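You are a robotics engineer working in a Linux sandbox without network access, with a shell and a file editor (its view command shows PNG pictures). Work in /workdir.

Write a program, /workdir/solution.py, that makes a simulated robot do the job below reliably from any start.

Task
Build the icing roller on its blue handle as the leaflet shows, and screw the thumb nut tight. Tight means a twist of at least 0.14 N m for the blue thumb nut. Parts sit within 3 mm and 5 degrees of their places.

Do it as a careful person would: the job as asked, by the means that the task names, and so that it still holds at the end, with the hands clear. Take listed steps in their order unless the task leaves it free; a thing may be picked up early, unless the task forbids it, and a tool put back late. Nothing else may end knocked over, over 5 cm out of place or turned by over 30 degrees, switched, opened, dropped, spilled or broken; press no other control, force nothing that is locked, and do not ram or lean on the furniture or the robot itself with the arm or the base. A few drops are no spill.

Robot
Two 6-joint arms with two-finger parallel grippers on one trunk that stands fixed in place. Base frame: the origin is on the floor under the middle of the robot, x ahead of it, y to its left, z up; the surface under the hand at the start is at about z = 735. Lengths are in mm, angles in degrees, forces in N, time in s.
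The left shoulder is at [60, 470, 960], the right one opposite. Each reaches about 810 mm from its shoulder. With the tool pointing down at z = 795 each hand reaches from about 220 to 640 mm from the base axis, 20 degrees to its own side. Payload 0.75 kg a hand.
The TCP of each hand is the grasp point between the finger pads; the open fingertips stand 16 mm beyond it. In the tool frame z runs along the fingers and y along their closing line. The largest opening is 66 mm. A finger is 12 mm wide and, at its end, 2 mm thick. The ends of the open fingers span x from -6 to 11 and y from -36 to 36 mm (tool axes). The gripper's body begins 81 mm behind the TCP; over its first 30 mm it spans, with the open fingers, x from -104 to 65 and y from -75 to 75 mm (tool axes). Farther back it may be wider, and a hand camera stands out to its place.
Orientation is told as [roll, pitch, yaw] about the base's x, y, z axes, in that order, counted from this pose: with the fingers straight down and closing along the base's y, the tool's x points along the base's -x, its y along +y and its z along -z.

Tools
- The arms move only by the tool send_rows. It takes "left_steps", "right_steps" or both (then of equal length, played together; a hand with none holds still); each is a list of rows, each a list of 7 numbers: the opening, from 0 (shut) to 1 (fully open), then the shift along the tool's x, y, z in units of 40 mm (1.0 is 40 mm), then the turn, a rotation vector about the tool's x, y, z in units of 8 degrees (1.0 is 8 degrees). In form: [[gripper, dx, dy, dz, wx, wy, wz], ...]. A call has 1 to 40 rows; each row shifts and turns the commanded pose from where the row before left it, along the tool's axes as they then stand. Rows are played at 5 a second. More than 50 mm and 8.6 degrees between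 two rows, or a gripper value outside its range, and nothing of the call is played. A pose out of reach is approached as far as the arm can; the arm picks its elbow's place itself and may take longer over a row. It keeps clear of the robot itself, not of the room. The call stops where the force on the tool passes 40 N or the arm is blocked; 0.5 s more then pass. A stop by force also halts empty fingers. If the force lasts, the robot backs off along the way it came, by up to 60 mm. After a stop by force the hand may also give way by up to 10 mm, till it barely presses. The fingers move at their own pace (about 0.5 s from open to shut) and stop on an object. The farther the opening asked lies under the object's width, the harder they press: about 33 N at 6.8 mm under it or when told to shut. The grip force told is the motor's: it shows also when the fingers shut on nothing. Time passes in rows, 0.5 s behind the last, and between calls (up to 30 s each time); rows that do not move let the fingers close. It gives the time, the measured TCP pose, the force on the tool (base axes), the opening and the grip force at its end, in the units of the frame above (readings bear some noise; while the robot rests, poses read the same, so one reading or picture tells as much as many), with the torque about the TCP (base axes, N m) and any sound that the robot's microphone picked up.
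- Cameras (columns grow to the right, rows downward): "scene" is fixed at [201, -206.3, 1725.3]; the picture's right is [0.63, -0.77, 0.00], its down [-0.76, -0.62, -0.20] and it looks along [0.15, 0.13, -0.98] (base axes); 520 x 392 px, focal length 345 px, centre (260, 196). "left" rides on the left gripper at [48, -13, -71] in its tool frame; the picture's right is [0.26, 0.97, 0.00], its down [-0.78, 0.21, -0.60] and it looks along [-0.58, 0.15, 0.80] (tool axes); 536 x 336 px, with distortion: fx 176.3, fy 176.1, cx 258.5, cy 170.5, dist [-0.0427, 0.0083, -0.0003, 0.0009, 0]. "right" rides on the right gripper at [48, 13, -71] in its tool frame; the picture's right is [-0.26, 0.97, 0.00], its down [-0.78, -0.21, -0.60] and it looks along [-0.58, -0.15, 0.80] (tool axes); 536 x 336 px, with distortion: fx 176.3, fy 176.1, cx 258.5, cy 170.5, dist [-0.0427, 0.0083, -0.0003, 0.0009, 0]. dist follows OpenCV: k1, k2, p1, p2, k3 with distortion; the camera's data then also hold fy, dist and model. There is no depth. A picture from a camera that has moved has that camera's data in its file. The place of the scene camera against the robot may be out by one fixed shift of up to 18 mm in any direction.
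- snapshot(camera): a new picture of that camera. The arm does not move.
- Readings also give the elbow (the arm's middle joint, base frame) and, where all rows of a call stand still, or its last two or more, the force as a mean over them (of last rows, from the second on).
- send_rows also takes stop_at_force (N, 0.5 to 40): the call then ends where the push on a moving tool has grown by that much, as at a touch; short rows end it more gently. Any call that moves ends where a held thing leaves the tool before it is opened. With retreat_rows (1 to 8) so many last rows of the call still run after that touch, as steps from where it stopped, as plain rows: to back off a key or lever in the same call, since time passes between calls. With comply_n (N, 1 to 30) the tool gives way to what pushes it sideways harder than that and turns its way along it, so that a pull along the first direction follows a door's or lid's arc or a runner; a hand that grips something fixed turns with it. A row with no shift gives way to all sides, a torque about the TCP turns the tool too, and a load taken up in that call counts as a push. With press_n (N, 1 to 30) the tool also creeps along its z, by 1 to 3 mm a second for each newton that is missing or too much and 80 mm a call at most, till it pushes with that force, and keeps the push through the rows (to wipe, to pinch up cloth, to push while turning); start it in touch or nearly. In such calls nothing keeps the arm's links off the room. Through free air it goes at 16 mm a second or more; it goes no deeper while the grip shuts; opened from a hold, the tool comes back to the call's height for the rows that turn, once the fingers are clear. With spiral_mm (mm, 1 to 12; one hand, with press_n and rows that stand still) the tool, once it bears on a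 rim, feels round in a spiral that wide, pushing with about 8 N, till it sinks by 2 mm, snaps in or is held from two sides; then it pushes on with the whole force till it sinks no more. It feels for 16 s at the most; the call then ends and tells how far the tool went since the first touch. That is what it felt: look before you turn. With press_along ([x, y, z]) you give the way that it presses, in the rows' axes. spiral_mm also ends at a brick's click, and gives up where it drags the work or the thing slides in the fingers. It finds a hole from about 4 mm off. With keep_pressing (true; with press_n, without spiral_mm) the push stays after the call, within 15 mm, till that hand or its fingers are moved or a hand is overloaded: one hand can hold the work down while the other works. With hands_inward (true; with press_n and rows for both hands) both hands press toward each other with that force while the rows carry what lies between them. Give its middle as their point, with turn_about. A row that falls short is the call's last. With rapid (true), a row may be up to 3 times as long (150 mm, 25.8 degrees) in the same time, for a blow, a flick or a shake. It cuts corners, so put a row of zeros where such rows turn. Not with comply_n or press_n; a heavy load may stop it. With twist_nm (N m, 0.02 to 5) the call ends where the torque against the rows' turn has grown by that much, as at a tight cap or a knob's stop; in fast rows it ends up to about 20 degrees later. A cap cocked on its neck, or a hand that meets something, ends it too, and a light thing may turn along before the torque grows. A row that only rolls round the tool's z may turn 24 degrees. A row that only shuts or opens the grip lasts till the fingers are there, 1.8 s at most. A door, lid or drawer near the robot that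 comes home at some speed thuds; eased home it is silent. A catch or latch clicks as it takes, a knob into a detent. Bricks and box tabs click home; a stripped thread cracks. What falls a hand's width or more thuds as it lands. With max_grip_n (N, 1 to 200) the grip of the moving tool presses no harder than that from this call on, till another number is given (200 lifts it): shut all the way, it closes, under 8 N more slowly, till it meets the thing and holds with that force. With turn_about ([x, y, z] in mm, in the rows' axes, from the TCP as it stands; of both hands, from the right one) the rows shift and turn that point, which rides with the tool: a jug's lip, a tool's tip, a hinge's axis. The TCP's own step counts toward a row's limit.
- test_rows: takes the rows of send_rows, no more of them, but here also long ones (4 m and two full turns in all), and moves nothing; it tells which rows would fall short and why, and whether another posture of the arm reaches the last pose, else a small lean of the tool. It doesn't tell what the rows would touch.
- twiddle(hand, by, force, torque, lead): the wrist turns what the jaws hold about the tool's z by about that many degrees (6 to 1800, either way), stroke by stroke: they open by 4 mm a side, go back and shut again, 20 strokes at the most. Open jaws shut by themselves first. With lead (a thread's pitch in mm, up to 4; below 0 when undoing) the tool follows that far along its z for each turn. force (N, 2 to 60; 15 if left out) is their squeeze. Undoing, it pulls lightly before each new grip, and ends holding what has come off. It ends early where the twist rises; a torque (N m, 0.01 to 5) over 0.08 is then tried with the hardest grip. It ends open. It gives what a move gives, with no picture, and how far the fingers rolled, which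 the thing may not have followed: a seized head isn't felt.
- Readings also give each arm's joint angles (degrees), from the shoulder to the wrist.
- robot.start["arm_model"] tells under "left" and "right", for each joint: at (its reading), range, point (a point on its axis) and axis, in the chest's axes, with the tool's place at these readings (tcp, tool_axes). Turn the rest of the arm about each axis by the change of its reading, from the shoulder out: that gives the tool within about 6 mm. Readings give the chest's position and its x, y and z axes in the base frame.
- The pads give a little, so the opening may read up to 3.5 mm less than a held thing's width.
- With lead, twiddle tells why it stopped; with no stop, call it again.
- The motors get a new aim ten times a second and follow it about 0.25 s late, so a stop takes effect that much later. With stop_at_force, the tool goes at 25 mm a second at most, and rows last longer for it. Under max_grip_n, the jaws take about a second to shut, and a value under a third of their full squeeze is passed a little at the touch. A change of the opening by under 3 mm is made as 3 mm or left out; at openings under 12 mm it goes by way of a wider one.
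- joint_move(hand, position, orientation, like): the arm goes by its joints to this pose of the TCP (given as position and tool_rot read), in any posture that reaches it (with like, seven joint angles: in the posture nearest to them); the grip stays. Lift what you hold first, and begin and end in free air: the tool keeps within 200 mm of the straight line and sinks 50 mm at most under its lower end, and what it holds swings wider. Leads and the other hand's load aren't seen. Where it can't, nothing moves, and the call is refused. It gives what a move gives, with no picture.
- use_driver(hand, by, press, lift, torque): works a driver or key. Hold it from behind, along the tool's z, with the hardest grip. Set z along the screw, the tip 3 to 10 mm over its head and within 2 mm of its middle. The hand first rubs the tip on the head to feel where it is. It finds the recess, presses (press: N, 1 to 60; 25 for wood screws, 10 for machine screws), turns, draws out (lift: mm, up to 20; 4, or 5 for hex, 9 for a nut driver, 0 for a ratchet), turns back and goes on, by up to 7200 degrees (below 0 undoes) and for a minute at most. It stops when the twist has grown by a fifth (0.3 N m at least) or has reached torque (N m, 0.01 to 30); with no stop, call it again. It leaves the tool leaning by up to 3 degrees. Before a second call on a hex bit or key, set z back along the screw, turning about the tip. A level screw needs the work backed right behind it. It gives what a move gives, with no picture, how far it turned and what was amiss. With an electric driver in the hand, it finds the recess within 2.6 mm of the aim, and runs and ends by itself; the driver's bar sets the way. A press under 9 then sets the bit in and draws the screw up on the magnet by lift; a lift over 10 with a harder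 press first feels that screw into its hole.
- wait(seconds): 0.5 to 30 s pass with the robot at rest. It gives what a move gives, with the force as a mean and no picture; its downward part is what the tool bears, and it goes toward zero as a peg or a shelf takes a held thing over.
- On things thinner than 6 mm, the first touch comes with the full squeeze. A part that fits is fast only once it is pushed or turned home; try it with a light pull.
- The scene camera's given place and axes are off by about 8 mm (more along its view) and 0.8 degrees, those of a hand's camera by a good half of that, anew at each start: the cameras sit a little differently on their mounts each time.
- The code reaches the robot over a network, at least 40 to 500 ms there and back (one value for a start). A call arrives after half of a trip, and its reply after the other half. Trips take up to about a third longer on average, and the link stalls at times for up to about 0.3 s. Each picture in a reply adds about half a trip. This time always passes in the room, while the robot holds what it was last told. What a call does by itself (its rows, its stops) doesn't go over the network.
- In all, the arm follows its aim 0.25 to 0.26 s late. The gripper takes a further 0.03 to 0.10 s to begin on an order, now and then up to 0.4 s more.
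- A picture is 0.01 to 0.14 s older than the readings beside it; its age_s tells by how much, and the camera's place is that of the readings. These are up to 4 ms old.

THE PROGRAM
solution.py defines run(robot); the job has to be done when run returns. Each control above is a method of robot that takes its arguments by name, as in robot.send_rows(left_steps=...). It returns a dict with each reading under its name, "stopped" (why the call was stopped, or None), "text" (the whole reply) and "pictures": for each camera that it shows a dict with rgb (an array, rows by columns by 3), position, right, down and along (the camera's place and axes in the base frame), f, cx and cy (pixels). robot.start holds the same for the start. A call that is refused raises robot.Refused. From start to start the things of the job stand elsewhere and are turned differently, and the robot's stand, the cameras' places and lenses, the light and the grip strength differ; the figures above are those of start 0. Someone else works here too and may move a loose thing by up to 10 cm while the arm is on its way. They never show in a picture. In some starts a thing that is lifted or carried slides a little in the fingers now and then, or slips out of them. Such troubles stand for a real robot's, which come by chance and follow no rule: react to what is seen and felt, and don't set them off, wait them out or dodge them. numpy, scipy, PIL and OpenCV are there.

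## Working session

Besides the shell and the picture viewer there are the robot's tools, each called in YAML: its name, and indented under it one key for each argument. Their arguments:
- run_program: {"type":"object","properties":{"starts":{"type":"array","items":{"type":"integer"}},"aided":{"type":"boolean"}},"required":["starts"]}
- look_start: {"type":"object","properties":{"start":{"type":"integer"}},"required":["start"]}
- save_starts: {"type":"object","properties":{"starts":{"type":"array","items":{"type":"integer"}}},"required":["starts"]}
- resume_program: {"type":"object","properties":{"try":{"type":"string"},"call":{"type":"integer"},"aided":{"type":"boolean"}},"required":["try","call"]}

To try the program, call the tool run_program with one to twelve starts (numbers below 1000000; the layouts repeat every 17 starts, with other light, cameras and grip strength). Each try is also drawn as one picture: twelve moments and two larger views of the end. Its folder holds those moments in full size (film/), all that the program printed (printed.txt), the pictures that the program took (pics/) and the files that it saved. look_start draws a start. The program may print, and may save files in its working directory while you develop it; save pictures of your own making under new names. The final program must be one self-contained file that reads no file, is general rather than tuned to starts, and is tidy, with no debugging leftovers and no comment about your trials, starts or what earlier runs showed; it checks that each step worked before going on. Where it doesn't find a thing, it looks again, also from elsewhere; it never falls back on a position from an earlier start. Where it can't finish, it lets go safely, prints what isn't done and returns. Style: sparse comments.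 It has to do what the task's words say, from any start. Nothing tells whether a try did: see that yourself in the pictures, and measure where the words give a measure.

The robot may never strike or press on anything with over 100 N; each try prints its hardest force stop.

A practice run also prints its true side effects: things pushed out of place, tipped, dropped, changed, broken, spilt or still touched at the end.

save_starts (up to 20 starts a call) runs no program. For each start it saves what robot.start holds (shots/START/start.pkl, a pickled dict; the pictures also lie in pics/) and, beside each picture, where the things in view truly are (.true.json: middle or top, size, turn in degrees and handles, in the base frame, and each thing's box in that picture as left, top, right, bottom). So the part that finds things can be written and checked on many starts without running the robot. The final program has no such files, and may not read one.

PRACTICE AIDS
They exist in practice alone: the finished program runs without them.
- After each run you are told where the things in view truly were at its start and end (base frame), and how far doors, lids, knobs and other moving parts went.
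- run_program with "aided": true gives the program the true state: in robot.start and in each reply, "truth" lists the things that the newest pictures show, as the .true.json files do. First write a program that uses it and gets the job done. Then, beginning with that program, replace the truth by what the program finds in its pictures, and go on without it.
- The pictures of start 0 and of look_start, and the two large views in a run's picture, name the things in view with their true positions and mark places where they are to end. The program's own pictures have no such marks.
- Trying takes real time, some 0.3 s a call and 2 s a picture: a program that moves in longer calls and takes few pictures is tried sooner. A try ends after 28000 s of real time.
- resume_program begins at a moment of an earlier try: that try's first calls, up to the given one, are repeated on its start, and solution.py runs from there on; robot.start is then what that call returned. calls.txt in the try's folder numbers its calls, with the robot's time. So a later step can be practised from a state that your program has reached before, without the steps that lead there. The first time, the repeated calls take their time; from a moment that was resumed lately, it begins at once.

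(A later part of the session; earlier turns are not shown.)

run_program:
  starts: [0,6,8]
  aided: true

```text
start 0: the program ran to its end; ended at 478 s after 250 calls; force stops 0; side effects: none; picture: runs/009_start0/film.png
truly, at the start (base frame, mm): white guide ring middle [562.0, -77.0, 743.0], turned -29.0 degrees; pink pearl ring middle [332.0, -242.0, 743.0], turned -49.0 degrees; black spacer middle [340.0, -383.0, 743.0], turned 58.0 degrees; teal zigzag ring middle [439.0, -303.0, 743.0], turned 49.0 degrees; black spacer middle [570.0, 122.0, 743.0], turned -139.0 degrees; purple wave ring middle [376.0, 8.0, 743.0], turned -108.0 degrees; white guide ring middle [468.0, 41.0, 743.0], turned 110.0 degrees; blue thumb nut middle [347.0, -127.0, 743.0], turned -16.0 degrees; nozzle cover middle [370.0, 207.0, 751.0], turned -90.0 degrees; roller handle middle [440.0, -150.0, 842.0], turned -90.0 degrees; nozzle cover middle [435.0, 207.0, 751.0], turned -90.0 degrees; orange ribbed ring middle [520.0, -270.0, 743.0], turned -90.0 degrees; nozzle cover middle [500.0, 207.0, 751.0], turned -90.0 degrees; teal screw ring middle [350.0, 273.0, 743.0], turned -90.0 degrees; yellow screw ring middle [420.0, 273.0, 743.0], turned -90.0 degrees; piping nozzle middle [370.0, 340.0, 752.0], turned -90.0 degrees
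truly, at the end (base frame, mm): white guide ring middle [440.0, -150.0, 892.0], turned -61.0 degrees; pink pearl ring middle [440.0, -150.0, 828.0], turned -71.0 degrees; black spacer middle [440.0, -150.0, 844.0], turned 80.0 degrees; teal zigzag ring middle [440.0, -150.0, 860.0], turned 57.0 degrees; black spacer middle [570.0, 122.0, 743.0], turned -139.0 degrees; purple wave ring middle [440.0, -150.0, 876.0], turned -131.0 degrees; white guide ring middle [502.0, -16.0, 743.0], turned 108.0 degrees; blue thumb nut middle [440.0, -150.0, 949.0], turned 106.0 degrees; bottle caddy middle [440.0, 485.0, 756.0], turned -90.0 degrees; piping nozzle middle [370.0, 340.0, 752.0], turned -90.0 degrees; pink icing bottle middle [350.0, 655.0, 786.0], turned -95.0 degrees; piping nozzle middle [435.0, 340.0, 752.0], turned -90.0 degrees; teal screw ring middle [350.0, 273.0, 743.0], turned -90.0 degrees; piping nozzle middle [500.0, 340.0, 752.0], turned -90.0 degrees; yellow screw ring middle [420.0, 273.0, 743.0], turned -90.0 degrees; teal icing bottle middle [530.0, 650.0, 786.0], turned -87.0 degrees
e shut, and hold nothing
   twiddle  [-0.6 -0.7 36.4] [-0.9 -0.1 -0.2] op 0.0 t 450
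[ 38.5  39.7  49.1   4.   91.8 159.1]
   truth [('white ', [440.0, -150.0, 892.0], 0, -61.0), ('pink p', [440.0, -150.0, 828.0], 0, -71.0), ('black ', [440.0, -150.0, 844.0], 0, 80.0), ('teal z', [440.0, -150.0, 860.0], 0, 57.0), ('purple', [440.0, -150.0, 876.0], 0, -131.0), ('blue t', [440.0, -150.0, 949.0], 0, 106.0), ('roller', [440.0, -150.0, 842.0], 0, -92.0)]
  [call 236 twiddle] stopped: the jaws are shut, and hold nothing
fingers rolled: 0.0 | strokes: 0 | stopped: the jaws are shut, and hold nothing
   twiddle  [-0.5 -0.8 36.4] [ 0.1  0.  -0.8] op 0.0 t 453
[ 38.5  39.7  49.1   4.   91.8 159.1]
   truth [('white ', [440.0, -150.0, 892.0], 0, -61.0), ('pink p', [440.0, -150.0, 828.0], 0, -71.0), ('black ', [440.0, -150.0, 844.0], 0, 80.0), ('teal z', [440.0, -150.0, 860.0], 0, 57.0), ('purple', [440.0, -150.0, 876.0], 0, -131.0), ('blue t', [440.0, -150.0, 949.0], 0, 106.0), ('roller', [440.0, -150.0, 842.0], 0, -92.0)]
  [call 238 twiddle] stopped: the jaws are shut, and hold nothing
fingers rolled: 0.0 | strokes: 0 | stopped: the jaws are shut, and hold nothing
   twiddle  [-0.4 -0.6 36.5] [0.3 0.1 0.2] op 0.0 t 456
[ 38.5  39.8  49.    4.   91.9 159.1]
   truth [('white ', [440.0, -150.0, 892.0], 0, -61.0), ('pink p', [440.0, -150.0, 828.0], 0, -71.0), ('black ', [440.0, -150.0, 844.0], 0, 80.0), ('teal z', [440.0, -150.0, 860.0], 0, 57.0), ('purple', [440.0, -150.0, 876.0], 0, -131.0), ('blue t', [440.0, -150.0, 949.0], 0, 106.0), ('roller', [440.0, -150.0, 842.0], 0, -92.0)]
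  [call 240 twiddle] stopped: the jaws are shut, and hold nothing
fingers rolled: 0.0 | strokes: 0 | stopped: the jaws are shut, and hold nothing
   twiddle  [-0.4 -0.7 36.4] [4.1 4.1 2.4] op 0.0 t 459
[ 38.5  39.8  49.    4.   91.9 159.1]
   truth [('white ', [440.0, -150.0, 892.0], 0, -61.0), ('pink p', [440.0, -150.0, 828.0], 0, -71.0), ('black ', [440.0, -150.0, 844.0], 0, 80.0), ('teal z', [440.0, -150.0, 860.0], 0, 57.0), ('purple', [440.0, -150.0, 876.0], 0, -131.0), ('blue t', [440.0, -150.0, 949.0], 0, 106.0), ('roller', [440.0, -150.0, 842.0], 0, -92.0)]
   truth [('white ', [440.0, -150.0, 892.0], 0, -61.0), ('pink p', [440.0, -150.0, 828.0], 0, -71.0), ('black ', [440.0, -150.0, 844.0], 0, 80.0), ('teal z', [440.0, -150.0, 860.0], 0, 57.0), ('purple', [440.0, -150.0, 876.0], 0, -131.0), ('blue t', [440.0, -150.0, 949.0], 0, 106.0), ('roller', [440.0, -150.0, 842.0], 0, -92.0)]

start 6: the program ran to its end; ended at 903 s after 264 calls; force stops 0; side effects: none; picture: runs/009_start6/film.png
truly, at the start (base frame, mm): white guide ring middle [351.0, -277.0, 743.0], turned -167.0 degrees; pink pearl ring middle [502.0, 29.0, 743.0], turned -127.0 degrees; black spacer middle [272.0, 90.0, 743.0], turned -119.0 degrees; teal zigzag ring middle [291.0, -391.0, 743.0], turned 30.0 degrees; black spacer middle [293.0, -57.0, 743.0], turned 2.0 degrees; purple wave ring middle [275.0, -253.0, 743.0], turned -3.0 degrees; white guide ring middle [485.0, -76.0, 743.0], turned 145.0 degrees; blue thumb nut middle [390.0, -348.0, 743.0], turned -131.0 degrees; nozzle cover middle [320.0, 207.0, 751.0], turned -90.0 degrees; nozzle cover middle [385.0, 207.0, 751.0], turned -90.0 degrees; roller handle middle [390.0, -150.0, 842.0], turned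 -90.0 degrees; nozzle cover middle [450.0, 207.0, 751.0], turned -90.0 degrees; orange ribbed ring middle [470.0, -270.0, 743.0], turned -90.0 degrees; yellow screw ring middle [370.0, 273.0, 743.0], turned -90.0 degrees; teal screw ring middle [300.0, 273.0, 743.0], turned -90.0 degrees; pink screw ring middle [440.0, 273.0, 743.0], turned -90.0 degrees
truly, at the end (base frame, mm): white guide ring middle [390.0, -150.0, 908.0], turned -169.0 degrees; pink pearl ring middle [390.0, -150.0, 844.0], turned -129.0 degrees; black spacer middle [390.0, -150.0, 860.0], turned -151.0 degrees; teal zigzag ring middle [313.0, -325.0, 743.0], turned 21.0 degrees; black spacer middle [389.0, -150.0, 876.0], turned -35.0 degrees; purple wave ring middle [389.0, -150.0, 892.0], turned 1.0 degrees; white guide ring middle [390.0, -150.0, 828.0], turned 114.0 degrees; blue thumb nut middle [390.0, -150.0, 949.0], turned 44.0 degrees; bottle caddy middle [390.0, 485.0, 756.0], turned -90.0 degrees; piping nozzle middle [320.0, 340.0, 752.0], turned -90.0 degrees; piping nozzle middle [385.0, 340.0, 752.0], turned -90.0 degrees; piping nozzle middle [450.0, 340.0, 752.0], turned -90.0 degrees; teal screw ring middle [300.0, 273.0, 743.0], turned -90.0 degrees; yellow screw ring middle [370.0, 273.0, 743.0], turned -90.0 degrees; pink screw ring middle [440.0, 273.0, 743.0], turned -90.0 degrees; nozzle cover middle [320.0, 207.0, 751.0], turned -90.0 degrees
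lack ', [392.0, -152.0, 860.0], 1, -149.0), ('black ', [391.0, -152.0, 876.0], 1, -21.0), ('purple', [392.0, -152.0, 892.0], 1, 15.0), ('white ', [391.0, -151.0, 828.0], 1, 115.0), ('blue t', [393.0, -153.0, 949.0], 1, 34.0), ('roller', [391.0, -151.0, 842.0], 1, -90.0)]
  [call 250 twiddle] stopped: the arm has no room for the strokes
fingers rolled: 3.0 | strokes: 3 | stopped: the arm has no room for the strokes
   twiddle  [ -3.3  -4.6 -76.8] [-3.8 -4.4 -0.3] op 41.6 t 800
[ 41.1  41.7  68.8   5.2  78.6 171.5]
   truth [('white ', [392.0, -153.0, 909.0], 0, -157.0), ('pink p', [391.0, -151.0, 844.0], 1, -128.0), ('black ', [391.0, -152.0, 860.0], 1, -149.0), ('black ', [391.0, -152.0, 876.0], 1, -23.0), ('purple', [392.0, -152.0, 892.0], 1, 13.0), ('white ', [391.0, -151.0, 828.0], 1, 115.0), ('blue t', [393.0, -153.0, 949.0], 1, 45.0), ('roller', [391.0, -151.0, 842.0], 1, -90.0)]
  [call 252 twiddle] stopped: the arm has no room for the strokes
fingers rolled: 3.0 | strokes: 3 | stopped: the arm has no room for the strokes
   twiddle  [ -4.1  -4.4 -76.7] [3.5 5.3 5.6] op 41.9 t 855
[ 40.8  42.4  67.7   6.   80.2 174. ]
   truth [('white ', [392.0, -152.0, 908.0], 1, -157.0), ('pink p', [391.0, -151.0, 844.0], 1, -128.0), ('black ', [391.0, -151.0, 860.0], 1, -149.0), ('black ', [391.0, -151.0, 876.0], 1, -23.0), ('purple', [391.0, -151.0, 892.0], 1, 13.0), ('white ', [391.0, -151.0, 828.0], 1, 115.0), ('blue t', [392.0, -152.0, 949.0], 1, 45.0), ('roller', [391.0, -151.0, 842.0], 1, -90.0)]
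  [call 254 twiddle] stopped: the grip shut on nothing
fingers rolled: 12.0 | strokes: 1 | stopped: the grip shut on nothing
   twiddle  [ -2.3  -3.8 -71. ] [8.  4.4 0. ] op 44.5 t 882
[ 40.6  42.3  66.8   6.3  81.1 126.2]
   truth [('white ', [391.0, -150.0, 908.0], 0, -169.0), ('pink p', [390.0, -150.0, 844.0], 0, -129.0), ('black ', [390.0, -150.0, 860.0], 0, -151.0), ('black ', [390.0, -150.0, 876.0], 0, -35.0), ('purple', [390.0, -150.0, 892.0], 0, 1.0), ('white ', [390.0, -150.0, 828.0], 0, 114.0), ('blue t', [390.0, -150.0, 949.0], 0, 44.0), ('roller', [390.0, -150.0, 842.0], 0, -91.0)]
   truth [('white ', [390.0, -150.0, 908.0], 0, -169.0), ('pink p', [390.0, -150.0, 844.0], 0, -129.0), ('black ', [390.0, -150.0, 860.0], 0, -151.0), ('black ', [389.0, -150.0, 876.0], 0, -35.0), ('purple', [389.0, -150.0, 892.0], 0, 1.0), ('white ', [390.0, -150.0, 828.0], 0, 114.0), ('blue t', [390.0, -150.0, 949.0], 0, 44.0), ('roller', [390.0, -150.0, 842.0], 0, -91.0)]

start 8: the program ran to its end; ended at 348 s after 240 calls; force stops 0; side effects: none; picture: runs/009_start8/film.png
truly, at the start (base frame, mm): white guide ring middle [271.0, 107.0, 743.0], turned -21.0 degrees; pink pearl ring middle [211.0, 227.0, 743.0], turned -37.0 degrees; black spacer middle [547.0, 50.0, 743.0], turned -149.0 degrees; teal zigzag ring middle [484.0, -37.0, 743.0], turned 42.0 degrees; black spacer middle [296.0, 408.0, 743.0], turned 148.0 degrees; purple wave ring middle [465.0, 82.0, 743.0], turned -146.0 degrees; white guide ring middle [297.0, 278.0, 743.0], turned -81.0 degrees; blue thumb nut middle [432.0, 324.0, 743.0], turned -137.0 degrees; nozzle cover middle [207.0, 500.0, 751.0], turned -45.0 degrees; roller handle middle [417.0, 205.0, 842.0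], turned -45.0 degrees
truly, at the end (base frame, mm): white guide ring middle [417.0, 205.0, 923.0], turned 0.0 degrees; pink pearl ring middle [416.0, 205.0, 844.0], turned 102.0 degrees; teal zigzag ring middle [416.0, 205.0, 876.0], turned 52.0 degrees; purple wave ring middle [416.0, 205.0, 907.0], turned -136.0 degrees; white guide ring middle [416.0, 205.0, 828.0], turned -71.0 degrees; blue thumb nut middle [432.0, 324.0, 743.0], turned -137.0 degrees; nozzle cover middle [207.0, 500.0, 751.0], turned -45.0 degrees; roller handle middle [417.0, 205.0, 842.0], turned -45.0 degrees
844.0], 0, 102.0), ('black ', [416.0, 205.0, 860.0], 0, -150.0), ('teal z', [416.0, 205.0, 876.0], 0, 52.0), ('black ', [416.0, 205.0, 892.0], 0, 128.0), ('purple', [417.0, 205.0, 908.0], 0, -136.0), ('white ', [416.0, 205.0, 828.0], 0, -71.0), ('roller', [417.0, 205.0, 842.0], 0, -45.0)]
white [270.6 106.2 751. ] cost 0 lean 0 [-59.3  45.5  92.   -1.   42.9  -3. ]
   hover    [-0.2 -1.3  1.4] [ 4.5 -6.7 -0.5] op 64.4 t 309
   seen [ 0.6 -0.1 -1.4] [0.1 0.2 0. ]
   down     [-0.6  1.2  0. ] [-1.1  4.5 -1.7] op 64.4 t 312
   settled  [ 0.2 -0.2 -0.7] [-3.8  6.2 -1.9] op 64.4 t 314
   low [ 0.3 -0.3 -0.8] miss 0.45
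   in tool [ 1.9 -0.2  3.3]
   shut     [ 1.4  0.3 -0.6] [ 0.8 -0.4  0.2] op 48.2 t 316
   lifted   [-1.7 -0.3 -0.4] [ 2.5 -4.9 -1. ] op 48.2 t 318
   over     [0.7 1.2 0.7] [-4.7  3.6 -4.2] op 48.1 t 321
   pre      [ 2.4 -0.5  0.4] [10.  -8.3  3.2] op 48.1 t 323
   settled  [-0.3 -0.5 -0.2] [ 4.  -3.7 -0.1] op 48.1 t 325
   truth [('white ', [418.0, 204.0, 956.0], 0, -1.0), ('pink p', [416.0, 205.0, 844.0], 0, 102.0), ('black ', [416.0, 205.0, 860.0], 0, -150.0), ('teal z', [416.0, 205.0, 876.0], 0, 52.0), ('black ', [416.0, 205.0, 892.0], 0, 128.0), ('purple', [417.0, 205.0, 908.0], 0, -136.0), ('white ', [416.0, 205.0, 828.0], 0, -71.0), ('roller', [417.0, 205.0, 842.0], 0, -45.0)]
   d1       [ 0.3 -0.3 -1.3] [ 4.9 -3.5  0.8] op 48.1 t 327
   d4       [ 0.2  0.6 -1. ] [-5.3  3.4 -5.8] op 48.1 t 328
   d8       [-1.3  0.9  0.3] [-10.9   8.   -7.4] op 48.1 t 329
   d12      [ 0.3 -0.4 -1.2] [-1.   1.3 -4.1] op 48.1 t 331
   d18      [ 0.   0.1 -1.1] [ 5.2 -3.  -0.1] op 48.1 t 332
   d26      [-0.4 -0.1 -0.6] [-11.4   8.3  -5.5] op 48.1 t 334
   d28      [ 0.2 -0.3  0.1] [-1.9  2.5 -2.5] op 48.1 t 335
   truth [('white ', [419.0, 204.0, 924.0], 0, -1.0), ('pink p', [417.0, 205.0, 844.0], 0, 102.0), ('black ', [417.0, 205.0, 860.0], 0, -150.0), ('teal z', [418.0, 205.0, 876.0], 0, 52.0), ('black ', [418.0, 204.0, 892.0], 0, 128.0), ('purple', [418.0, 204.0, 908.0], 0, -136.0), ('white ', [417.0, 205.0, 828.0], 1, -71.0), ('roller', [418.0, 205.0, 842.0], 1, -45.0)]
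   truth [('white ', [417.0, 205.0, 923.0], 0, 0.0), ('pink p', [416.0, 205.0, 844.0], 0, 102.0), ('black ', [416.0, 205.0, 860.0], 0, -150.0), ('teal z', [416.0, 205.0, 876.0], 0, 52.0), ('black ', [416.0, 205.0, 892.0], 0, 128.0), ('purple', [416.0, 205.0, 907.0], 0, -136.0), ('white ', [416.0, 205.0, 828.0], 0, -71.0), ('roller', [417.0, 205.0, 842.0], 0, -45.0)]
blue not reachable
```

```bash
cd /workdir; cat > dev/p.sh <<'E'
#!/bin/bash
# compact print: keep only the top-most part in truth lines
python - "$@" <<'P'
import sys,re,ast
for l in open(sys.argv[1]):
    l=l.rstrip()
    if l.strip().startswith('truth ['):
        T=ast.literal_eval(l.strip()[6:]); H=[t for t in T if t[0]=='roller']; T=sorted([t for t in T if t[0]!='roller'],key=lambda t:-t[1][2])[:1]
        l='   truth '+' '.join('%s(%g,%g,%g t%g y%g)'%(t[0][:3],*t[1],t[2],t[3]) for t in T+H)
    print(l[:190])
P
E
chmod +x dev/p.sh; dev/p.sh runs/009_start0/printed.txt | grep -v -E '^   (d1 |d8 |d18|d40|over|lifted)' | head -150
```

```text
handle [ 436. -156.    0.]
gauge 1.003597571490325 (0.14840119203222457-2.03782662098493j) res [0.4 0.3 0.1 0.4 0.3 0.1 0.2 0.3 0.4]
cal [ 1.   0.1  0.1 -3.4 -0.2 -2.5 -0.2  1.4  1.  -0.1 -0.1  2.  -4.3 -2.4  0.1 -0.2 -0. ]
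gauge 1.000310517682597 (-0.6464863157941636-1.5408133980494654j) res [0.5 0.2 0.1 0.4 0.4 0.3 0.2 0.3 0.4]
white [467.8  39.3 751. ] cost 20 lean -20 [50.3 75.1 33.   3.  51.8  4.1]
   hover    [-1.4  2.7  6.5] [-7.  -7.6 -0.5] op 66.0 t 90
   seen [ 0.2  0.5 -0.2] [0.1 0.4 0. ]
   down     [0.8 3.2 4.9] [15.3 18.4 -0.1] op 65.8 t 94
   settled  [-1.  -0.   0.7] [-14.5 -17.2   0.9] op 66.0 t 98
   low [13.5 11.  -1.6] miss 0.11
   in tool [-14.7  -3.9  12.3]
   shut     [-0.8 -0.1  0.7] [2.3 3.4 0.6] op 0.0 t 101
   pre      [-0.4 -0.7 -5.3] [ 0.7  2.5 -3.5] op 0.0 t 110
   settled  [-0.2 -0.9  1.1] [-1.3 -0.1 -1.2] op 0.0 t 118
   truth rol(440,-150,842 t0 y-90)
   d4       [ 0.2 -0.6 -1.1] [7.4 6.4 1.7] op 0.0 t 121
   d12      [-1.6 -1.3 -1.7] [ 1.2  0.7 -3.3] op 0.0 t 124
   d26      [-0.3 -0.3 -1.4] [ 0.7  0.7 -3.5] op 0.0 t 128
   d60      [ 0.  -0.5 -0.5] [ 0.4  0.3 -3. ] op 0.0 t 133
   d77      [ 0.1 -0.9 -1.8] [ 3.9  3.5 -2.8] op 0.0 t 135
   truth rol(440,-150,842 t0 y-90)
   truth rol(440,-150,842 t0 y-90)
pink [ 331.2 -243.7  751. ] cost 1 lean 0 [ 38.7  37.5 108.3   3.7  34.2 -18. ]
   hover    [ 1.  -0.4 -2.2] [-3.3 -3.7 -1.5] op 65.8 t 144
   seen [-0.2 -0.4  2. ] [0.3 0.2 0. ]
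   down     [ 1.2  0.9 -0.3] [ 5.5  5.1 -1.1] op 65.8 t 148
   settled  [ 0.3  0.2 -0.2] [ 2.4  4.2 -2.1] op 65.8 t 149
   low [ 0.8  0.9 -2. ] miss 0.51
   in tool [2.  0.2 3.8]
   shut     [ 0.7  0.2 -0.1] [-1.7 -1.4 -0.3] op 40.8 t 152
   pre      [-1.1 -0.2 -3. ] [-4.7 -3.6 -6.1] op 40.8 t 162
   settled  [-0.4 -0.  -0.8] [ 1.7  1.9 -0.7] op 40.8 t 166
   truth pin(439,-150,956 t0 y-68) rol(440,-150,842 t0 y-90)
   d4       [0.8 0.8 1.9] [10.1  6.9  3.9] op 40.8 t 170
   d12      [0.4 0.4 1.4] [8.5 6.8 2.6] op 40.8 t 173
   d26      [-0.  -0.1 -2.3] [-2.7 -3.1 -4.2] op 40.8 t 177
   d60      [-0.3 -0.5 -1. ] [ 0.5  0.6 -1.4] op 40.8 t 181
   d80      [ 0.4 -0.3 -0.8] [-6.  -4.6 -3.8] op 40.8 t 184
   truth pin(440,-150,871 t0 y-68) rol(440,-150,842 t0 y-90)
   truth pin(440,-150,828 t0 y-68) rol(440,-150,842 t0 y-90)
black [ 339.3 -384.3  751. ] cost 0 lean 0 [ 15.7  31.2 121.9   3.9  27.1  -1.1]
   hover    [ 0.6 -1.5 -1.2] [-6.6 -3.9 -3. ] op 48.9 t 194
   seen [-0.4 -0.5  0.8] [-0.1 -0.5  0. ]
   down     [-0.4 -1.1 -0.9] [-5.9 -1.1 -1.8] op 48.9 t 197
   settled  [ 0.5 -0.3  0.2] [-2.2  0.6 -0.8] op 48.9 t 198
   low [-0.9  1.   0.3] miss 0.13
   in tool [2.2 1.6 4.3]
   shut     [ 1.5 -0.8  0.4] [-6.1 -0.7 -1.2] op 23.9 t 200
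   pre      [0.4 0.4 1.8] [5.3 3.7 3.3] op 23.9 t 210
   settled  [-0.5 -0.2  0. ] [-7.7 -6.9 -3.7] op 23.9 t 213
   truth bla(440,-150,957 t1 y77) rol(440,-150,842 t0 y-90)
   d4       [ 0.1  0.3 -0.8] [ 2.8  2.2 -0.3] op 23.9 t 217
   d12      [-0.4 -0.1  0.3] [-10.8  -8.2  -4.3] op 23.9 t 220
   d26      [1.2 1.1 0.8] [4.1 2.3 1.5] op 23.9 t 224
   d60      [0.  0.5 0.9] [-1.5 -1.8  0.6] op 23.9 t 229
   d80      [0.4 0.9 0.5] [3.8 1.6 0.7] op 23.9 t 232
   truth bla(440,-149,872 t1 y77) rol(440,-149,842 t0 y-90)
   truth bla(440,-150,844 t0 y82) rol(440,-150,842 t0 y-90)
teal [ 438.8 -304.6  751. ] cost 0 lean 0 [22.4 44.6 93.5  3.8 42.  -4.3]
   hover    [0.9 0.1 2.8] [6.7 1.4 0.6] op 64.0 t 241
   seen [-1.2  0.1  3. ] [-0.3  0.5  0. ]
   down     [-0.3  0.5 -0.5] [ 2.3  1.5 -2.6] op 64.0 t 245
   settled  [-0.3  0.5 -0.5] [ 2.3  1.5 -2.6] op 64.0 t 245
   low [-0.5 -0.3  0.2] miss 0.25
   in tool [ 1.9 -0.6  3.5]
   shut     [-0.3  0.6 -0.3] [3.6 1.2 0.1] op 42.9 t 247
   pre      [-0.1  1.3  0.2] [-2.8 -2.6 -3.2] op 42.9 t 257
   settled  [ 0.3  0.5 -0.2] [ 3.3  1.8 -0.5] op 42.9 t 260
   truth tea(441,-149,956 t0 y59) rol(440,-150,842 t0 y-90)
   d4       [-0.4 -0.2 -0.1] [2.4 2.4 0.5] op 42.9 t 264
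   d12      [-0.5 -0.5  0.5] [-6.8 -5.2 -4.9] op 42.9 t 267
   d26      [-0.3 -0.1 -2.9] [ 0.2 -1.  -2.9] op 42.9 t 271
   d60      [-0.7 -0.9 -1.4] [ 2.2  0.2 -1.6] op 42.9 t 276
   d76      [-0.7 -0.5 -0.8] [ 3.2  2.5 -0.6] op 42.9 t 278
   truth tea(440,-150,875 t0 y59) rol(440,-150,842 t0 y-90)
   truth tea(440,-151,860 t0 y59) rol(440,-150,842 t0 y-90)
black not reachable
purple [375.9   6.8 751. ] cost 0 lean 0 [55.3 71.5 38.1  3.7 70.4 -1.2]
   hover    [-2.2  0.4  1. ] [-12.3 -17.5  -1.6] op 63.7 t 287
   seen [ 0.   0.2 -1.6] [-0.3 -0.2  0. ]
   down     [-1.6 -3.3 -2.3] [ -9.9 -15.3   0. ] op 63.7 t 290
   settled  [0.2 0.8 0.9] [-13.3 -18.6   0.1] op 63.7 t 292
   low [ 0.3 -0.  -0.3] miss 0.19
   in tool [ 2.3 -0.5  4.9]
   shut     [0.5 1.2 1.4] [-4.  -6.  -0.7] op 42.6 t 294
   pre      [1.7 0.3 0.5] [13.3 11.   5.6] op 42.6 t 303
   settled  [ 0.  -0.5  0.4] [-9.5 -8.  -5.3] op 42.6 t 305
   truth pur(440,-150,957 t0 y-128) rol(440,-150,842 t0 y-90)
   d4       [-0.9 -1.2  0.7] [-9.  -7.3 -5.7] op 42.6 t 308
   d12      [-0.8 -1.   0.3] [ 1.  -0.1 -0.8] op 42.6 t 312
   d26      [1.4 0.9 0.2] [ 2.   2.  -0.5] op 42.6 t 315
   d60      [-0.4 -0.7 -5.2] [-0.4 -0.2 -4.5] op 42.6 t 320
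   truth pur(440,-150,887 t1 y-128) rol(440,-150,842 t0 y-90)
   truth pur(440,-151,876 t0 y-128) rol(440,-150,842 t0 y-90)
white [561.4 -78.6 751. ] cost 21 lean -16 [ 33.8  77.3  27.7  14.   62.2 -36.5]
   hover    [ 0.2  1.2 -0. ] [11.7  8.4  0.3] op 64.5 t 328
   seen [ 0.2  0.  -0.4] [ 0.1 -0.2  0. ]
   down     [ 0.1 -0.6  1.9] [ 1.4  1.4 -0.6] op 64.5 t 332
   settled  [ 0.6  0.3 -0.2] [18.  10.7 -2.3] op 64.5 t 335
   low [-0.1 -0.3  0.1] miss 0.38
   in tool [0.4 0.4 5.5]
   shut     [0.4 0.3 0.1] [-11.   -7.5   0.6] op 48.1 t 337
   pre      [-0.9 -0.2 -3.1] [-2.2 -1.9 -4.2] op 48.1 t 346
   settled  [-0.1  0.3  0.9] [-3.1 -1.9 -1.9] op 48.1 t 348
   truth whi(440,-150,958 t0 y-59) rol(440,-150,842 t0 y-90)
   d4       [0.2 0.4 1.2] [7.7 6.3 3.8] op 48.1 t 352
   d12      [-0.7 -0.2 -1.8] [ 2.4  2.4 -2. ] op 48.1 t 355
   d26      [ 0.2  0.3 -0. ] [ 1.   1.8 -1.2] op 48.1 t 358
   d44      [ 0.3  0.2 -0.1] [ 8.8  6.4 -0.3] op 48.1 t 362
   truth whi(440,-150,908 t0 y-59) rol(440,-150,842 t0 y-90)
   truth whi(440,-150,892 t0 y-59) rol(440,-150,842 t0 y-90)
blue [ 346.7 -128.4  752. ] cost 8 lean 0 [ 48.8  48.3  85.3   3.8  46.3 -87.9]
   hover    [-3.4 -3.2 -2.3] [-4.7 -6.  -1.6] op 54.1 t 371
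   seen [ 0.8 -0.8  2.2] [ 0.3 -0.1  0. ]
   down     [-0.1 -1.5 -1.7] [ 2.1  2.1 -2.4] op 54.1 t 375
   settled  [ 0.6  0.8 -0.6] [ 3.3  4.3 -2.3] op 54.1 t 378
   low [ 0.5 -0.2  1. ] miss 0.10
   in tool [-0.1  0.8  3.4]
   shut     [ 1.5  0.9 -0.2] [2.5 2.2 0.3] op 29.6 t 380
   pre      [ 0.2  0.4 -0.1] [ 0.7  0.1 -1.3] op 29.6 t 390
   settled  [ 0.2  0.4 -0.1] [ 0.7  0.1 -1.3] op 29.6 t 390
   truth blu(440,-150,957 t0 y-115) rol(440,-150,842 t0 y-90)
   d0       [1.3 1.4 2.8] [7.7 5.8 3.7] op 29.6 t 392
   d2       [0.5 0.9 1. ] [-0.2  0.1 -0.7] op 29.6 t 394
   truth blu(440,-149,952 t0 y-115) rol(440,-150,842 t0 y-90)
   turn     [-0.4  0.1 -2.5] [ 4.2  2.6 -0.6] op 29.6 t 398
[-0.15, 0.28, 0.11]
   truth blu(439,-150,950 t0 y175) rol(440,-150,843 t0 y-92)
   turn     [ 0.3  0.1 -2.5] [10.1  6.9  2.5] op 29.6 t 402
[-0.22, 0.53, 0.1]
   truth blu(440,-150,950 t0 y105) rol(440,-150,843 t0 y-92)
  [call 224 twiddle] stopped: the force on the tool changed by as much as was asked; the commanded pose is now the measured one
stopped: the force on the tool changed by as much as was asked; the commanded pose is now the measured one | fingers rolled: 0.0 | strokes: 0
   twiddle  [-1.5 -0.4 34.3] [-12.9 -11.9  -9.1] op 65.8 t 433
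[ 38.6  39.8  49.4   4.   91.7 158.9]
   truth blu(440,-150,949 t0 y106) rol(440,-150,842 t0 y-92)
  [call 226 twiddle] stopped: the jaws are shut, and hold nothing
fingers rolled: 0.0 | strokes: 0 | stopped: the jaws are shut, and hold nothing
   twiddle  [-1.3 -0.5 35.4] [-6.9 -4.4 -4.5] op 0.0 t 438
[ 38.6  39.8  49.2   4.   91.9 159.2]
   truth blu(440,-150,949 t0 y106) rol(440,-150,842 t0 y-92)
  [call 228 twiddle] stopped: the jaws are shut, and hold nothing
fingers rolled: 0.0 | strokes: 0 | stopped: the jaws are shut, and hold nothing
   twiddle  [-1.  -0.4 35.9] [-7.1 -5.2 -4.8] op 0.0 t 441
[ 38.5  39.8  49.1   4.1  91.9 159.1]
   truth blu(440,-150,949 t0 y106) rol(440,-150,842 t0 y-92)
  [call 230 twiddle] stopped: the jaws are shut, and hold nothing
fingers rolled: 0.0 | strokes: 0 | stopped: the jaws are shut, and hold nothing
   twiddle  [-1.  -0.6 36.1] [-5.3 -4.2 -3.1] op 0.0 t 444
[ 38.6  39.8  49.1   4.   91.9 159.1]
```

```bash
cd /workdir; dev/p.sh runs/009_start6/printed.txt | grep -v -E '^   (d1 |d8 |d18|d40|over|lifted|d26|d12|d60|down|pre|hover)' | head -150; dev/p.sh runs/009_start8/printed.txt | grep -E '^[a-z]|low|spiral|call'
```

```text
handle [ 392. -152.    0.]
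gauge 1.00289557636725 (6.502743735121726+1.9614659599952518j) res [0.5 0.1 0.6 0.8 0.1 0.2 0.6 0.2 0.4]
cal [ 0.3 -0.4 -0.3 -0.1 -1.6  3.5 -0.6 -0.  -0.2 -0.   0.2  4.   0.8 -2.8  0.   0.1  0. ]
gauge 1.0012994302820615 (5.544665962489262+1.8592612411671325j) res [0.5 0.1 0.8 0.6 0.2 0.4 0.6 0.2 0.2]
white [490.5 -73.9 751. ] cost 10 lean -8 [ 40.9  68.8  44.8   4.4  61.6 -34.2]
   seen [ 0.3  0.3 -0.4] [0.2 0.2 0. ]
   settled  [ 0.3 -0.2  0.5] [-6.8 -5.8 -0.4] op 66.0 t 101
   low [-0.3 -0.1 -0.2] miss 0.37
   in tool [0.8 0.6 5.4]
   shut     [ 0.7 -0.2  0.8] [-5.4 -5.3  0.6] op 47.3 t 104
   settled  [0.2 0.4 0.2] [ 3.1  2.8 -1.1] op 47.3 t 119
   truth whi(390,-151,957 t0 y115) rol(390,-150,842 t0 y-90)
   d4       [-0.8 -0.5 -1. ] [-4.  -1.8 -3.8] op 47.3 t 123
   d80      [-0.4 -0.7 -0.2] [-3.8 -2.7 -4.2] op 47.3 t 138
   truth whi(389,-152,872 t0 y115) rol(390,-151,842 t1 y-90)
   truth whi(390,-150,828 t0 y116) rol(390,-150,842 t0 y-90)
pink [506.8  31.3 751. ] cost 24 lean -24 [49.1 78.6 27.8 -5.1 52.1  8.3]
   seen [-0.8 -0.2  1.2] [-0.1  0.2  0. ]
   settled  [-0.3  0.1  1. ] [ 4.7  5.4 -1.6] op 66.0 t 153
   low [ 1.7  0.4 -0.9] miss 0.30
   in tool [-0.7 -0.9  8. ]
   shut     [ 0.4 -0.1  1.3] [-3.  -4.5  0.6] op 42.9 t 156
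   settled  [-0.2  0.3  1.9] [2.5 3.3 0.3] op 42.9 t 174
   truth pin(390,-150,959 t0 y-127) rol(390,-150,842 t0 y-90)
   d4       [-0.1  0.6  1.5] [-1.5  0.1 -2. ] op 42.9 t 178
   d80      [ 0.2  1.  -0.5] [5.1 5.3 0.1] op 42.9 t 193
   truth pin(390,-150,871 t0 y-127) rol(390,-150,842 t0 y-90)
   truth pin(390,-150,844 t0 y-127) rol(390,-150,842 t0 y-90)
black [277.2  92.6 751. ] cost 4 lean -4 [68.5 77.8 26.5 -0.  73.9 -4.7]
   seen [-0.6 -0.7  1.5] [-0.2 -0.2  0. ]
   settled  [ 1.  -0.4  0. ] [ -8.3 -21.4   1.4] op 48.9 t 207
   low [-1.1 -2.9 -0.4] miss 0.10
   in tool [4.3 1.2 4.2]
   shut     [1.3 0.4 1.2] [ -5.1 -12.8   0.5] op 24.7 t 209
   settled  [0.4 0.2 1.9] [6.6 6.4 3.7] op 24.7 t 227
   truth bla(392,-149,957 t0 y-149) rol(390,-150,842 t0 y-90)
   d4       [0.3 0.1 0.6] [0.8 0.9 0.4] op 24.7 t 231
   d80      [-1.4 -1.4 -3.8] [-1.8 -1.9 -4.1] op 24.7 t 245
   truth bla(390,-151,867 t1 y-149) rol(390,-150,842 t0 y-90)
   truth bla(390,-149,860 t0 y-148) rol(390,-150,842 t0 y-90)
teal [ 297.5 -389.6  751. ] cost 1 lean 0 [ 18.4  27.2 131.   -0.2  23.9  -4.6]
   not seen
black [297.7 -55.6 751. ] cost 0 lean 0 [59.8 53.7 75.5 -0.3 53.  -3.2]
   seen [-0.1  0.4  0.1] [-0.1  0.4  0. ]
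   settled  [-0.9 -0.5  0.5] [-3.7 -7.   1. ] op 49.7 t 266
   low [-1.1 -0.9  0.6] miss 0.13
   in tool [ 1.5 -0.2  4.5]
   shut     [-0.6  0.   0.5] [-5.7 -7.6  0.5] op 25.0 t 269
   settled  [-0.4 -0.5 -0.1] [-7.6 -5.5 -5.7] op 25.0 t 283
   truth bla(391,-150,957 t0 y-19) rol(390,-150,842 t0 y-90)
   d4       [ 0.5 -0.4  0.4] [-7.2 -6.5 -4.4] op 25.0 t 287
   d76      [0.6 0.1 0.4] [11.3 10.1  3.6] op 25.0 t 303
   truth bla(391,-150,876 t0 y-19) rol(391,-150,842 t1 y-90)
   truth bla(389,-150,876 t0 y-19) rol(390,-150,842 t0 y-90)
purple [ 280.7 -251.2  751. ] cost 1 lean 0 [ 44.3  33.3 118.   -0.5  30.9  21.5]
   seen [-0.5  0.2 -0.1] [-0.5  0.2  0. ]
   settled  [0.3 1.  0.2] [ 2.4  1.6 -3.5] op 65.0 t 322
   low [-0.5 -0.   0.2] miss 0.24
   in tool [ 2.5 -0.7  4.2]
   shut     [0.4 1.1 0.3] [ 1.  -0.2  0.2] op 42.9 t 325
   settled  [0.2 0.4 0.2] [-7.  -7.  -5.4] op 42.9 t 341
   truth pur(392,-150,957 t0 y17) rol(390,-150,842 t0 y-90)
   d4       [ 0.7  0.2 -0.4] [ 3.9  3.  -1.2] op 42.9 t 345
   truth pur(391,-149,892 t0 y17) rol(390,-149,842 t0 y-90)
   truth pur(390,-150,892 t0 y18) rol(390,-150,842 t0 y-90)
white [ 356.  -275.1  751. ] cost 4 lean 0 [ 33.   37.9 108.   -0.4  36.1  10.2]
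   seen [ 0.2 -0.  -0.6] [ 0. -0.  0.]
   settled  [-0.2  0.8 -0.3] [ 5.   2.6 -2.9] op 65.0 t 371
   low [ 0.8 -0.  -1.2] miss 0.22
   in tool [ 1.6 -0.9  3.7]
   shut     [-1.   1.1 -0.2] [ 5.2  4.4 -0.5] op 48.6 t 373
   settled  [ 0.4  0.2 -0.7] [ 1.9  1.4 -1.6] op 48.4 t 388
   truth whi(392,-149,956 t0 y-148) rol(390,-150,842 t0 y-90)
   d4       [ 0.2 -0.2  1.4] [-0.5 -0.5 -0.9] op 48.4 t 392
   d44      [-0.9 -0.9 -0. ] [-6.4 -4.1 -4.1] op 48.4 t 403
   truth whi(391,-150,909 t0 y-148) rol(390,-150,842 t0 y-90)
   truth whi(390,-150,908 t0 y-149) rol(390,-150,842 t0 y-90)
blue [ 396.1 -346.1  752. ] cost 0 lean 0 [ 19.9  37.9 107.5  -0.4  36.6  -2.9]
   seen [-1.7 -0.   3.6] [-0.3  0.1  0. ]
   settled  [0.5 0.9 0.1] [ 8.2  4.3 -3.4] op 54.1 t 419
   low [-0.9 -0.   1.3] miss 0.16
   in tool [ 0.8 -0.7  4.1]
   shut     [0.2 0.8 0.1] [9.2 2.6 0.3] op 29.1 t 421
   settled  [-0.1  0.3  0.9] [ 3.   3.6 -0.1] op 29.1 t 434
   truth blu(391,-149,959 t0 y-110) rol(390,-150,842 t0 y-90)
   d0       [-1.8 -1.5 -0.9] [-5.7 -4.5 -5.6] op 29.1 t 436
   d2       [-0.2  0.3 -1.1] [-3.1 -2.7 -4. ] op 28.9 t 438
   truth blu(391,-150,950 t1 y-108) rol(390,-150,842 t0 y-89)
   turn     [ 0.4  0.2 -0.3] [3.2 2.9 0.9] op 28.9 t 442
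[-0.11, 0.26, 0.04]
   truth blu(392,-150,952 t1 y-178) rol(390,-150,842 t0 y-89)
   turn     [-0.2 -0.9 -2.1] [-7.8 -9.  -7.1] op 28.9 t 446
[0.23, -0.05, 0.03]
   truth blu(391,-150,950 t0 y112) rol(390,-150,843 t0 y-92)
fingers rolled: 62.0 | strokes: 3
   twiddle  [  1.5  -4.7 -26.5] [2.3 1.9 4.2] op 66.0 t 513
[ 42.3  34.9  69.6   1.4  77.8 173.9]
   truth blu(390,-150,949 t0 y54) rol(390,-150,842 t0 y-90)
  [call 240 twiddle] stopped: the arm has no room for the strokes
fingers rolled: 3.0 | strokes: 3 | stopped: the arm has no room for the strokes
   twiddle  [ -1.   -3.9 -23.8] [2.4 2.5 1.5] op 26.5 t 539
[ 42.2  34.8  69.2   2.4  78.8 154.9]
   truth blu(392,-151,949 t1 y53) rol(391,-150,842 t1 y-91)
  [call 242 twiddle] stopped: the arm has no room for the strokes
fingers rolled: 22.0 | strokes: 3 | stopped: the arm has no room for the strokes
   twiddle  [ -1.4  -4.5 -24.4] [3.2 2.5 1.5] op 26.5 t 566
[ 42.   34.8  69.5   2.9  78.7 173.9]
   truth blu(393,-152,949 t1 y33) rol(391,-151,842 t1 y-90)
fingers rolled: 3.0 | strokes: 3
   twiddle  [ -1.4  -4.8 -42.6] [-4.8 -3.9 -0.3] op 65.8 t 634
[ 41.8  36.1  71.    3.2  76.5 174. ]
   truth blu(390,-150,949 t0 y34) rol(390,-150,842 t0 y-90)
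  [call 246 twiddle] stopped: the arm has no room for the strokes
fingers rolled: 3.0 | strokes: 3 | stopped: the arm has no room for the strokes
   twiddle  [ -2.3  -4.4 -58.7] [0.5 0.6 6.1] op 46.0 t 689
[ 41.7  37.8  71.4   3.8  75.5 174. ]
   truth blu(392,-152,949 t1 y34) rol(391,-151,842 t1 y-90)
  [call 248 twiddle] stopped: the arm has no room for the strokes
fingers rolled: 3.0 | strokes: 3 | stopped: the arm has no room for the strokes
   twiddle  [ -2.9  -4.9 -75.1] [-0.4 -0.2  5.9] op 42.1 t 744
[ 41.3  40.4  70.5   4.7  76.3 174. ]
   truth blu(393,-153,949 t1 y34) rol(391,-151,842 t1 y-90)
  [call 250 twiddle] stopped: the arm has no room for the strokes
fingers rolled: 3.0 | strokes: 3 | stopped: the arm has no room for the strokes
   twiddle  [ -3.3  -4.6 -76.8] [-3.8 -4.4 -0.3] op 41.6 t 800
[ 41.1  41.7  68.8   5.2  78.6 171.5]
   truth blu(393,-153,949 t1 y45) rol(391,-151,842 t1 y-90)
  [call 252 twiddle] stopped: the arm has no room for the strokes
fingers rolled: 3.0 | strokes: 3 | stopped: the arm has no room for the strokes
   twiddle  [ -4.1  -4.4 -76.7] [3.5 5.3 5.6] op 41.9 t 855
[ 40.8  42.4  67.7   6.   80.2 174. ]
   truth blu(392,-152,949 t1 y45) rol(391,-151,842 t1 y-90)
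  [call 254 twiddle] stopped: the grip shut on nothing
fingers rolled: 12.0 | strokes: 1 | stopped: the grip shut on nothing
   twiddle  [ -2.3  -3.8 -71. ] [8.  4.4 0. ] op 44.5 t 882
[ 40.6  42.3  66.8   6.3  81.1 126.2]
   truth blu(390,-150,949 t0 y44) rol(390,-150,842 t0 y-91)
   truth blu(390,-150,949 t0 y44) rol(390,-150,842 t0 y-91)
handle [416. 200.   0.]
gauge 1.0015280934222999 (1.8145131323659598-0.8372756400946173j) res [0.6 0.2 0.4 0.3 0.3 0.5 0.5 0.2 0. ]
cal [-0.6 -0.3 -0.1  1.4 -0.3  2.8  0.2 -0.2  1.4  0.1  0.2 -0.3 -7.   0.3  0.2  0.2  0.1]
gauge 1.000677956639875 (1.2236755066585943-0.8101803053585286j) res [0.6 0.3 0.3 0.5 0.5 0.6 0.4 0.1 0.2]
white [298.5 277.5 751. ] cost 0 lean 0 [-38.3  32.7 119.1  -1.2  28.6   8. ]
   low [-0.   0.5 -0.3] miss 0.41
pink [212.6 227.1 751. ] cost 19 lean -8 [-52.7  32.4 120.2 -13.   33.2 133.9]
   low [ -7.   -3.2 -11.7] miss 0.25
black [547.4  48.7 751. ] cost 16 lean -16 [-40.3  77.   28.8  -1.   58.6  -3.9]
   low [-0.5  0.2  0.8] miss 0.11
teal [483.5 -37.9 751. ] cost 20 lean -20 [-49.5  78.6  26.5  -1.2  55.3  -3.1]
   low [-0.9  1.1  1.2] miss 0.16
black [297.2 407.5 751. ] cost 3 lean 0 [-14.   26.8 132.   -1.5  21.6   2.7]
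   low [-0.2  0.   0.4] miss 0.09
purple [464.9  81.3 751. ] cost 0 lean 0 [-43.2  69.   43.8  -1.2  67.5   3.3]
   low [-0.9  0.7  1.2] miss 0.21
white [270.6 106.2 751. ] cost 0 lean 0 [-59.3  45.5  92.   -1.   42.9  -3. ]
   low [ 0.3 -0.3 -0.8] miss 0.45
blue not reachable
```

```bash
cd /workdir; ls; wc -l src.py dev/*.py
```

```text
dev
pics
runs
shots
solution.py
src.py
start0
view
  785 src.py
   36 dev/base.py
   46 dev/exp0.py
   76 dev/exp1.py
   24 dev/fake.py
   17 dev/kin.py
   26 dev/lib.py
   15 dev/mont.py
   13 dev/t1.py
   68 dev/t10.py
   25 dev/t11.py
   20 dev/t12.py
    5 dev/t13.py
   12 dev/t14.py
   10 dev/t15.py
   24 dev/t16.py
   23 dev/t17.py
   21 dev/t18.py
   21 dev/t2.py
   31 dev/t3.py
   16 dev/t4.py
   16 dev/t5.py
   43 dev/t6.py
   14 dev/t7.py
   37 dev/t8.py
   10 dev/t9.py
   32 dev/tail.py
  125 dev/vis.py
 1591 total
```

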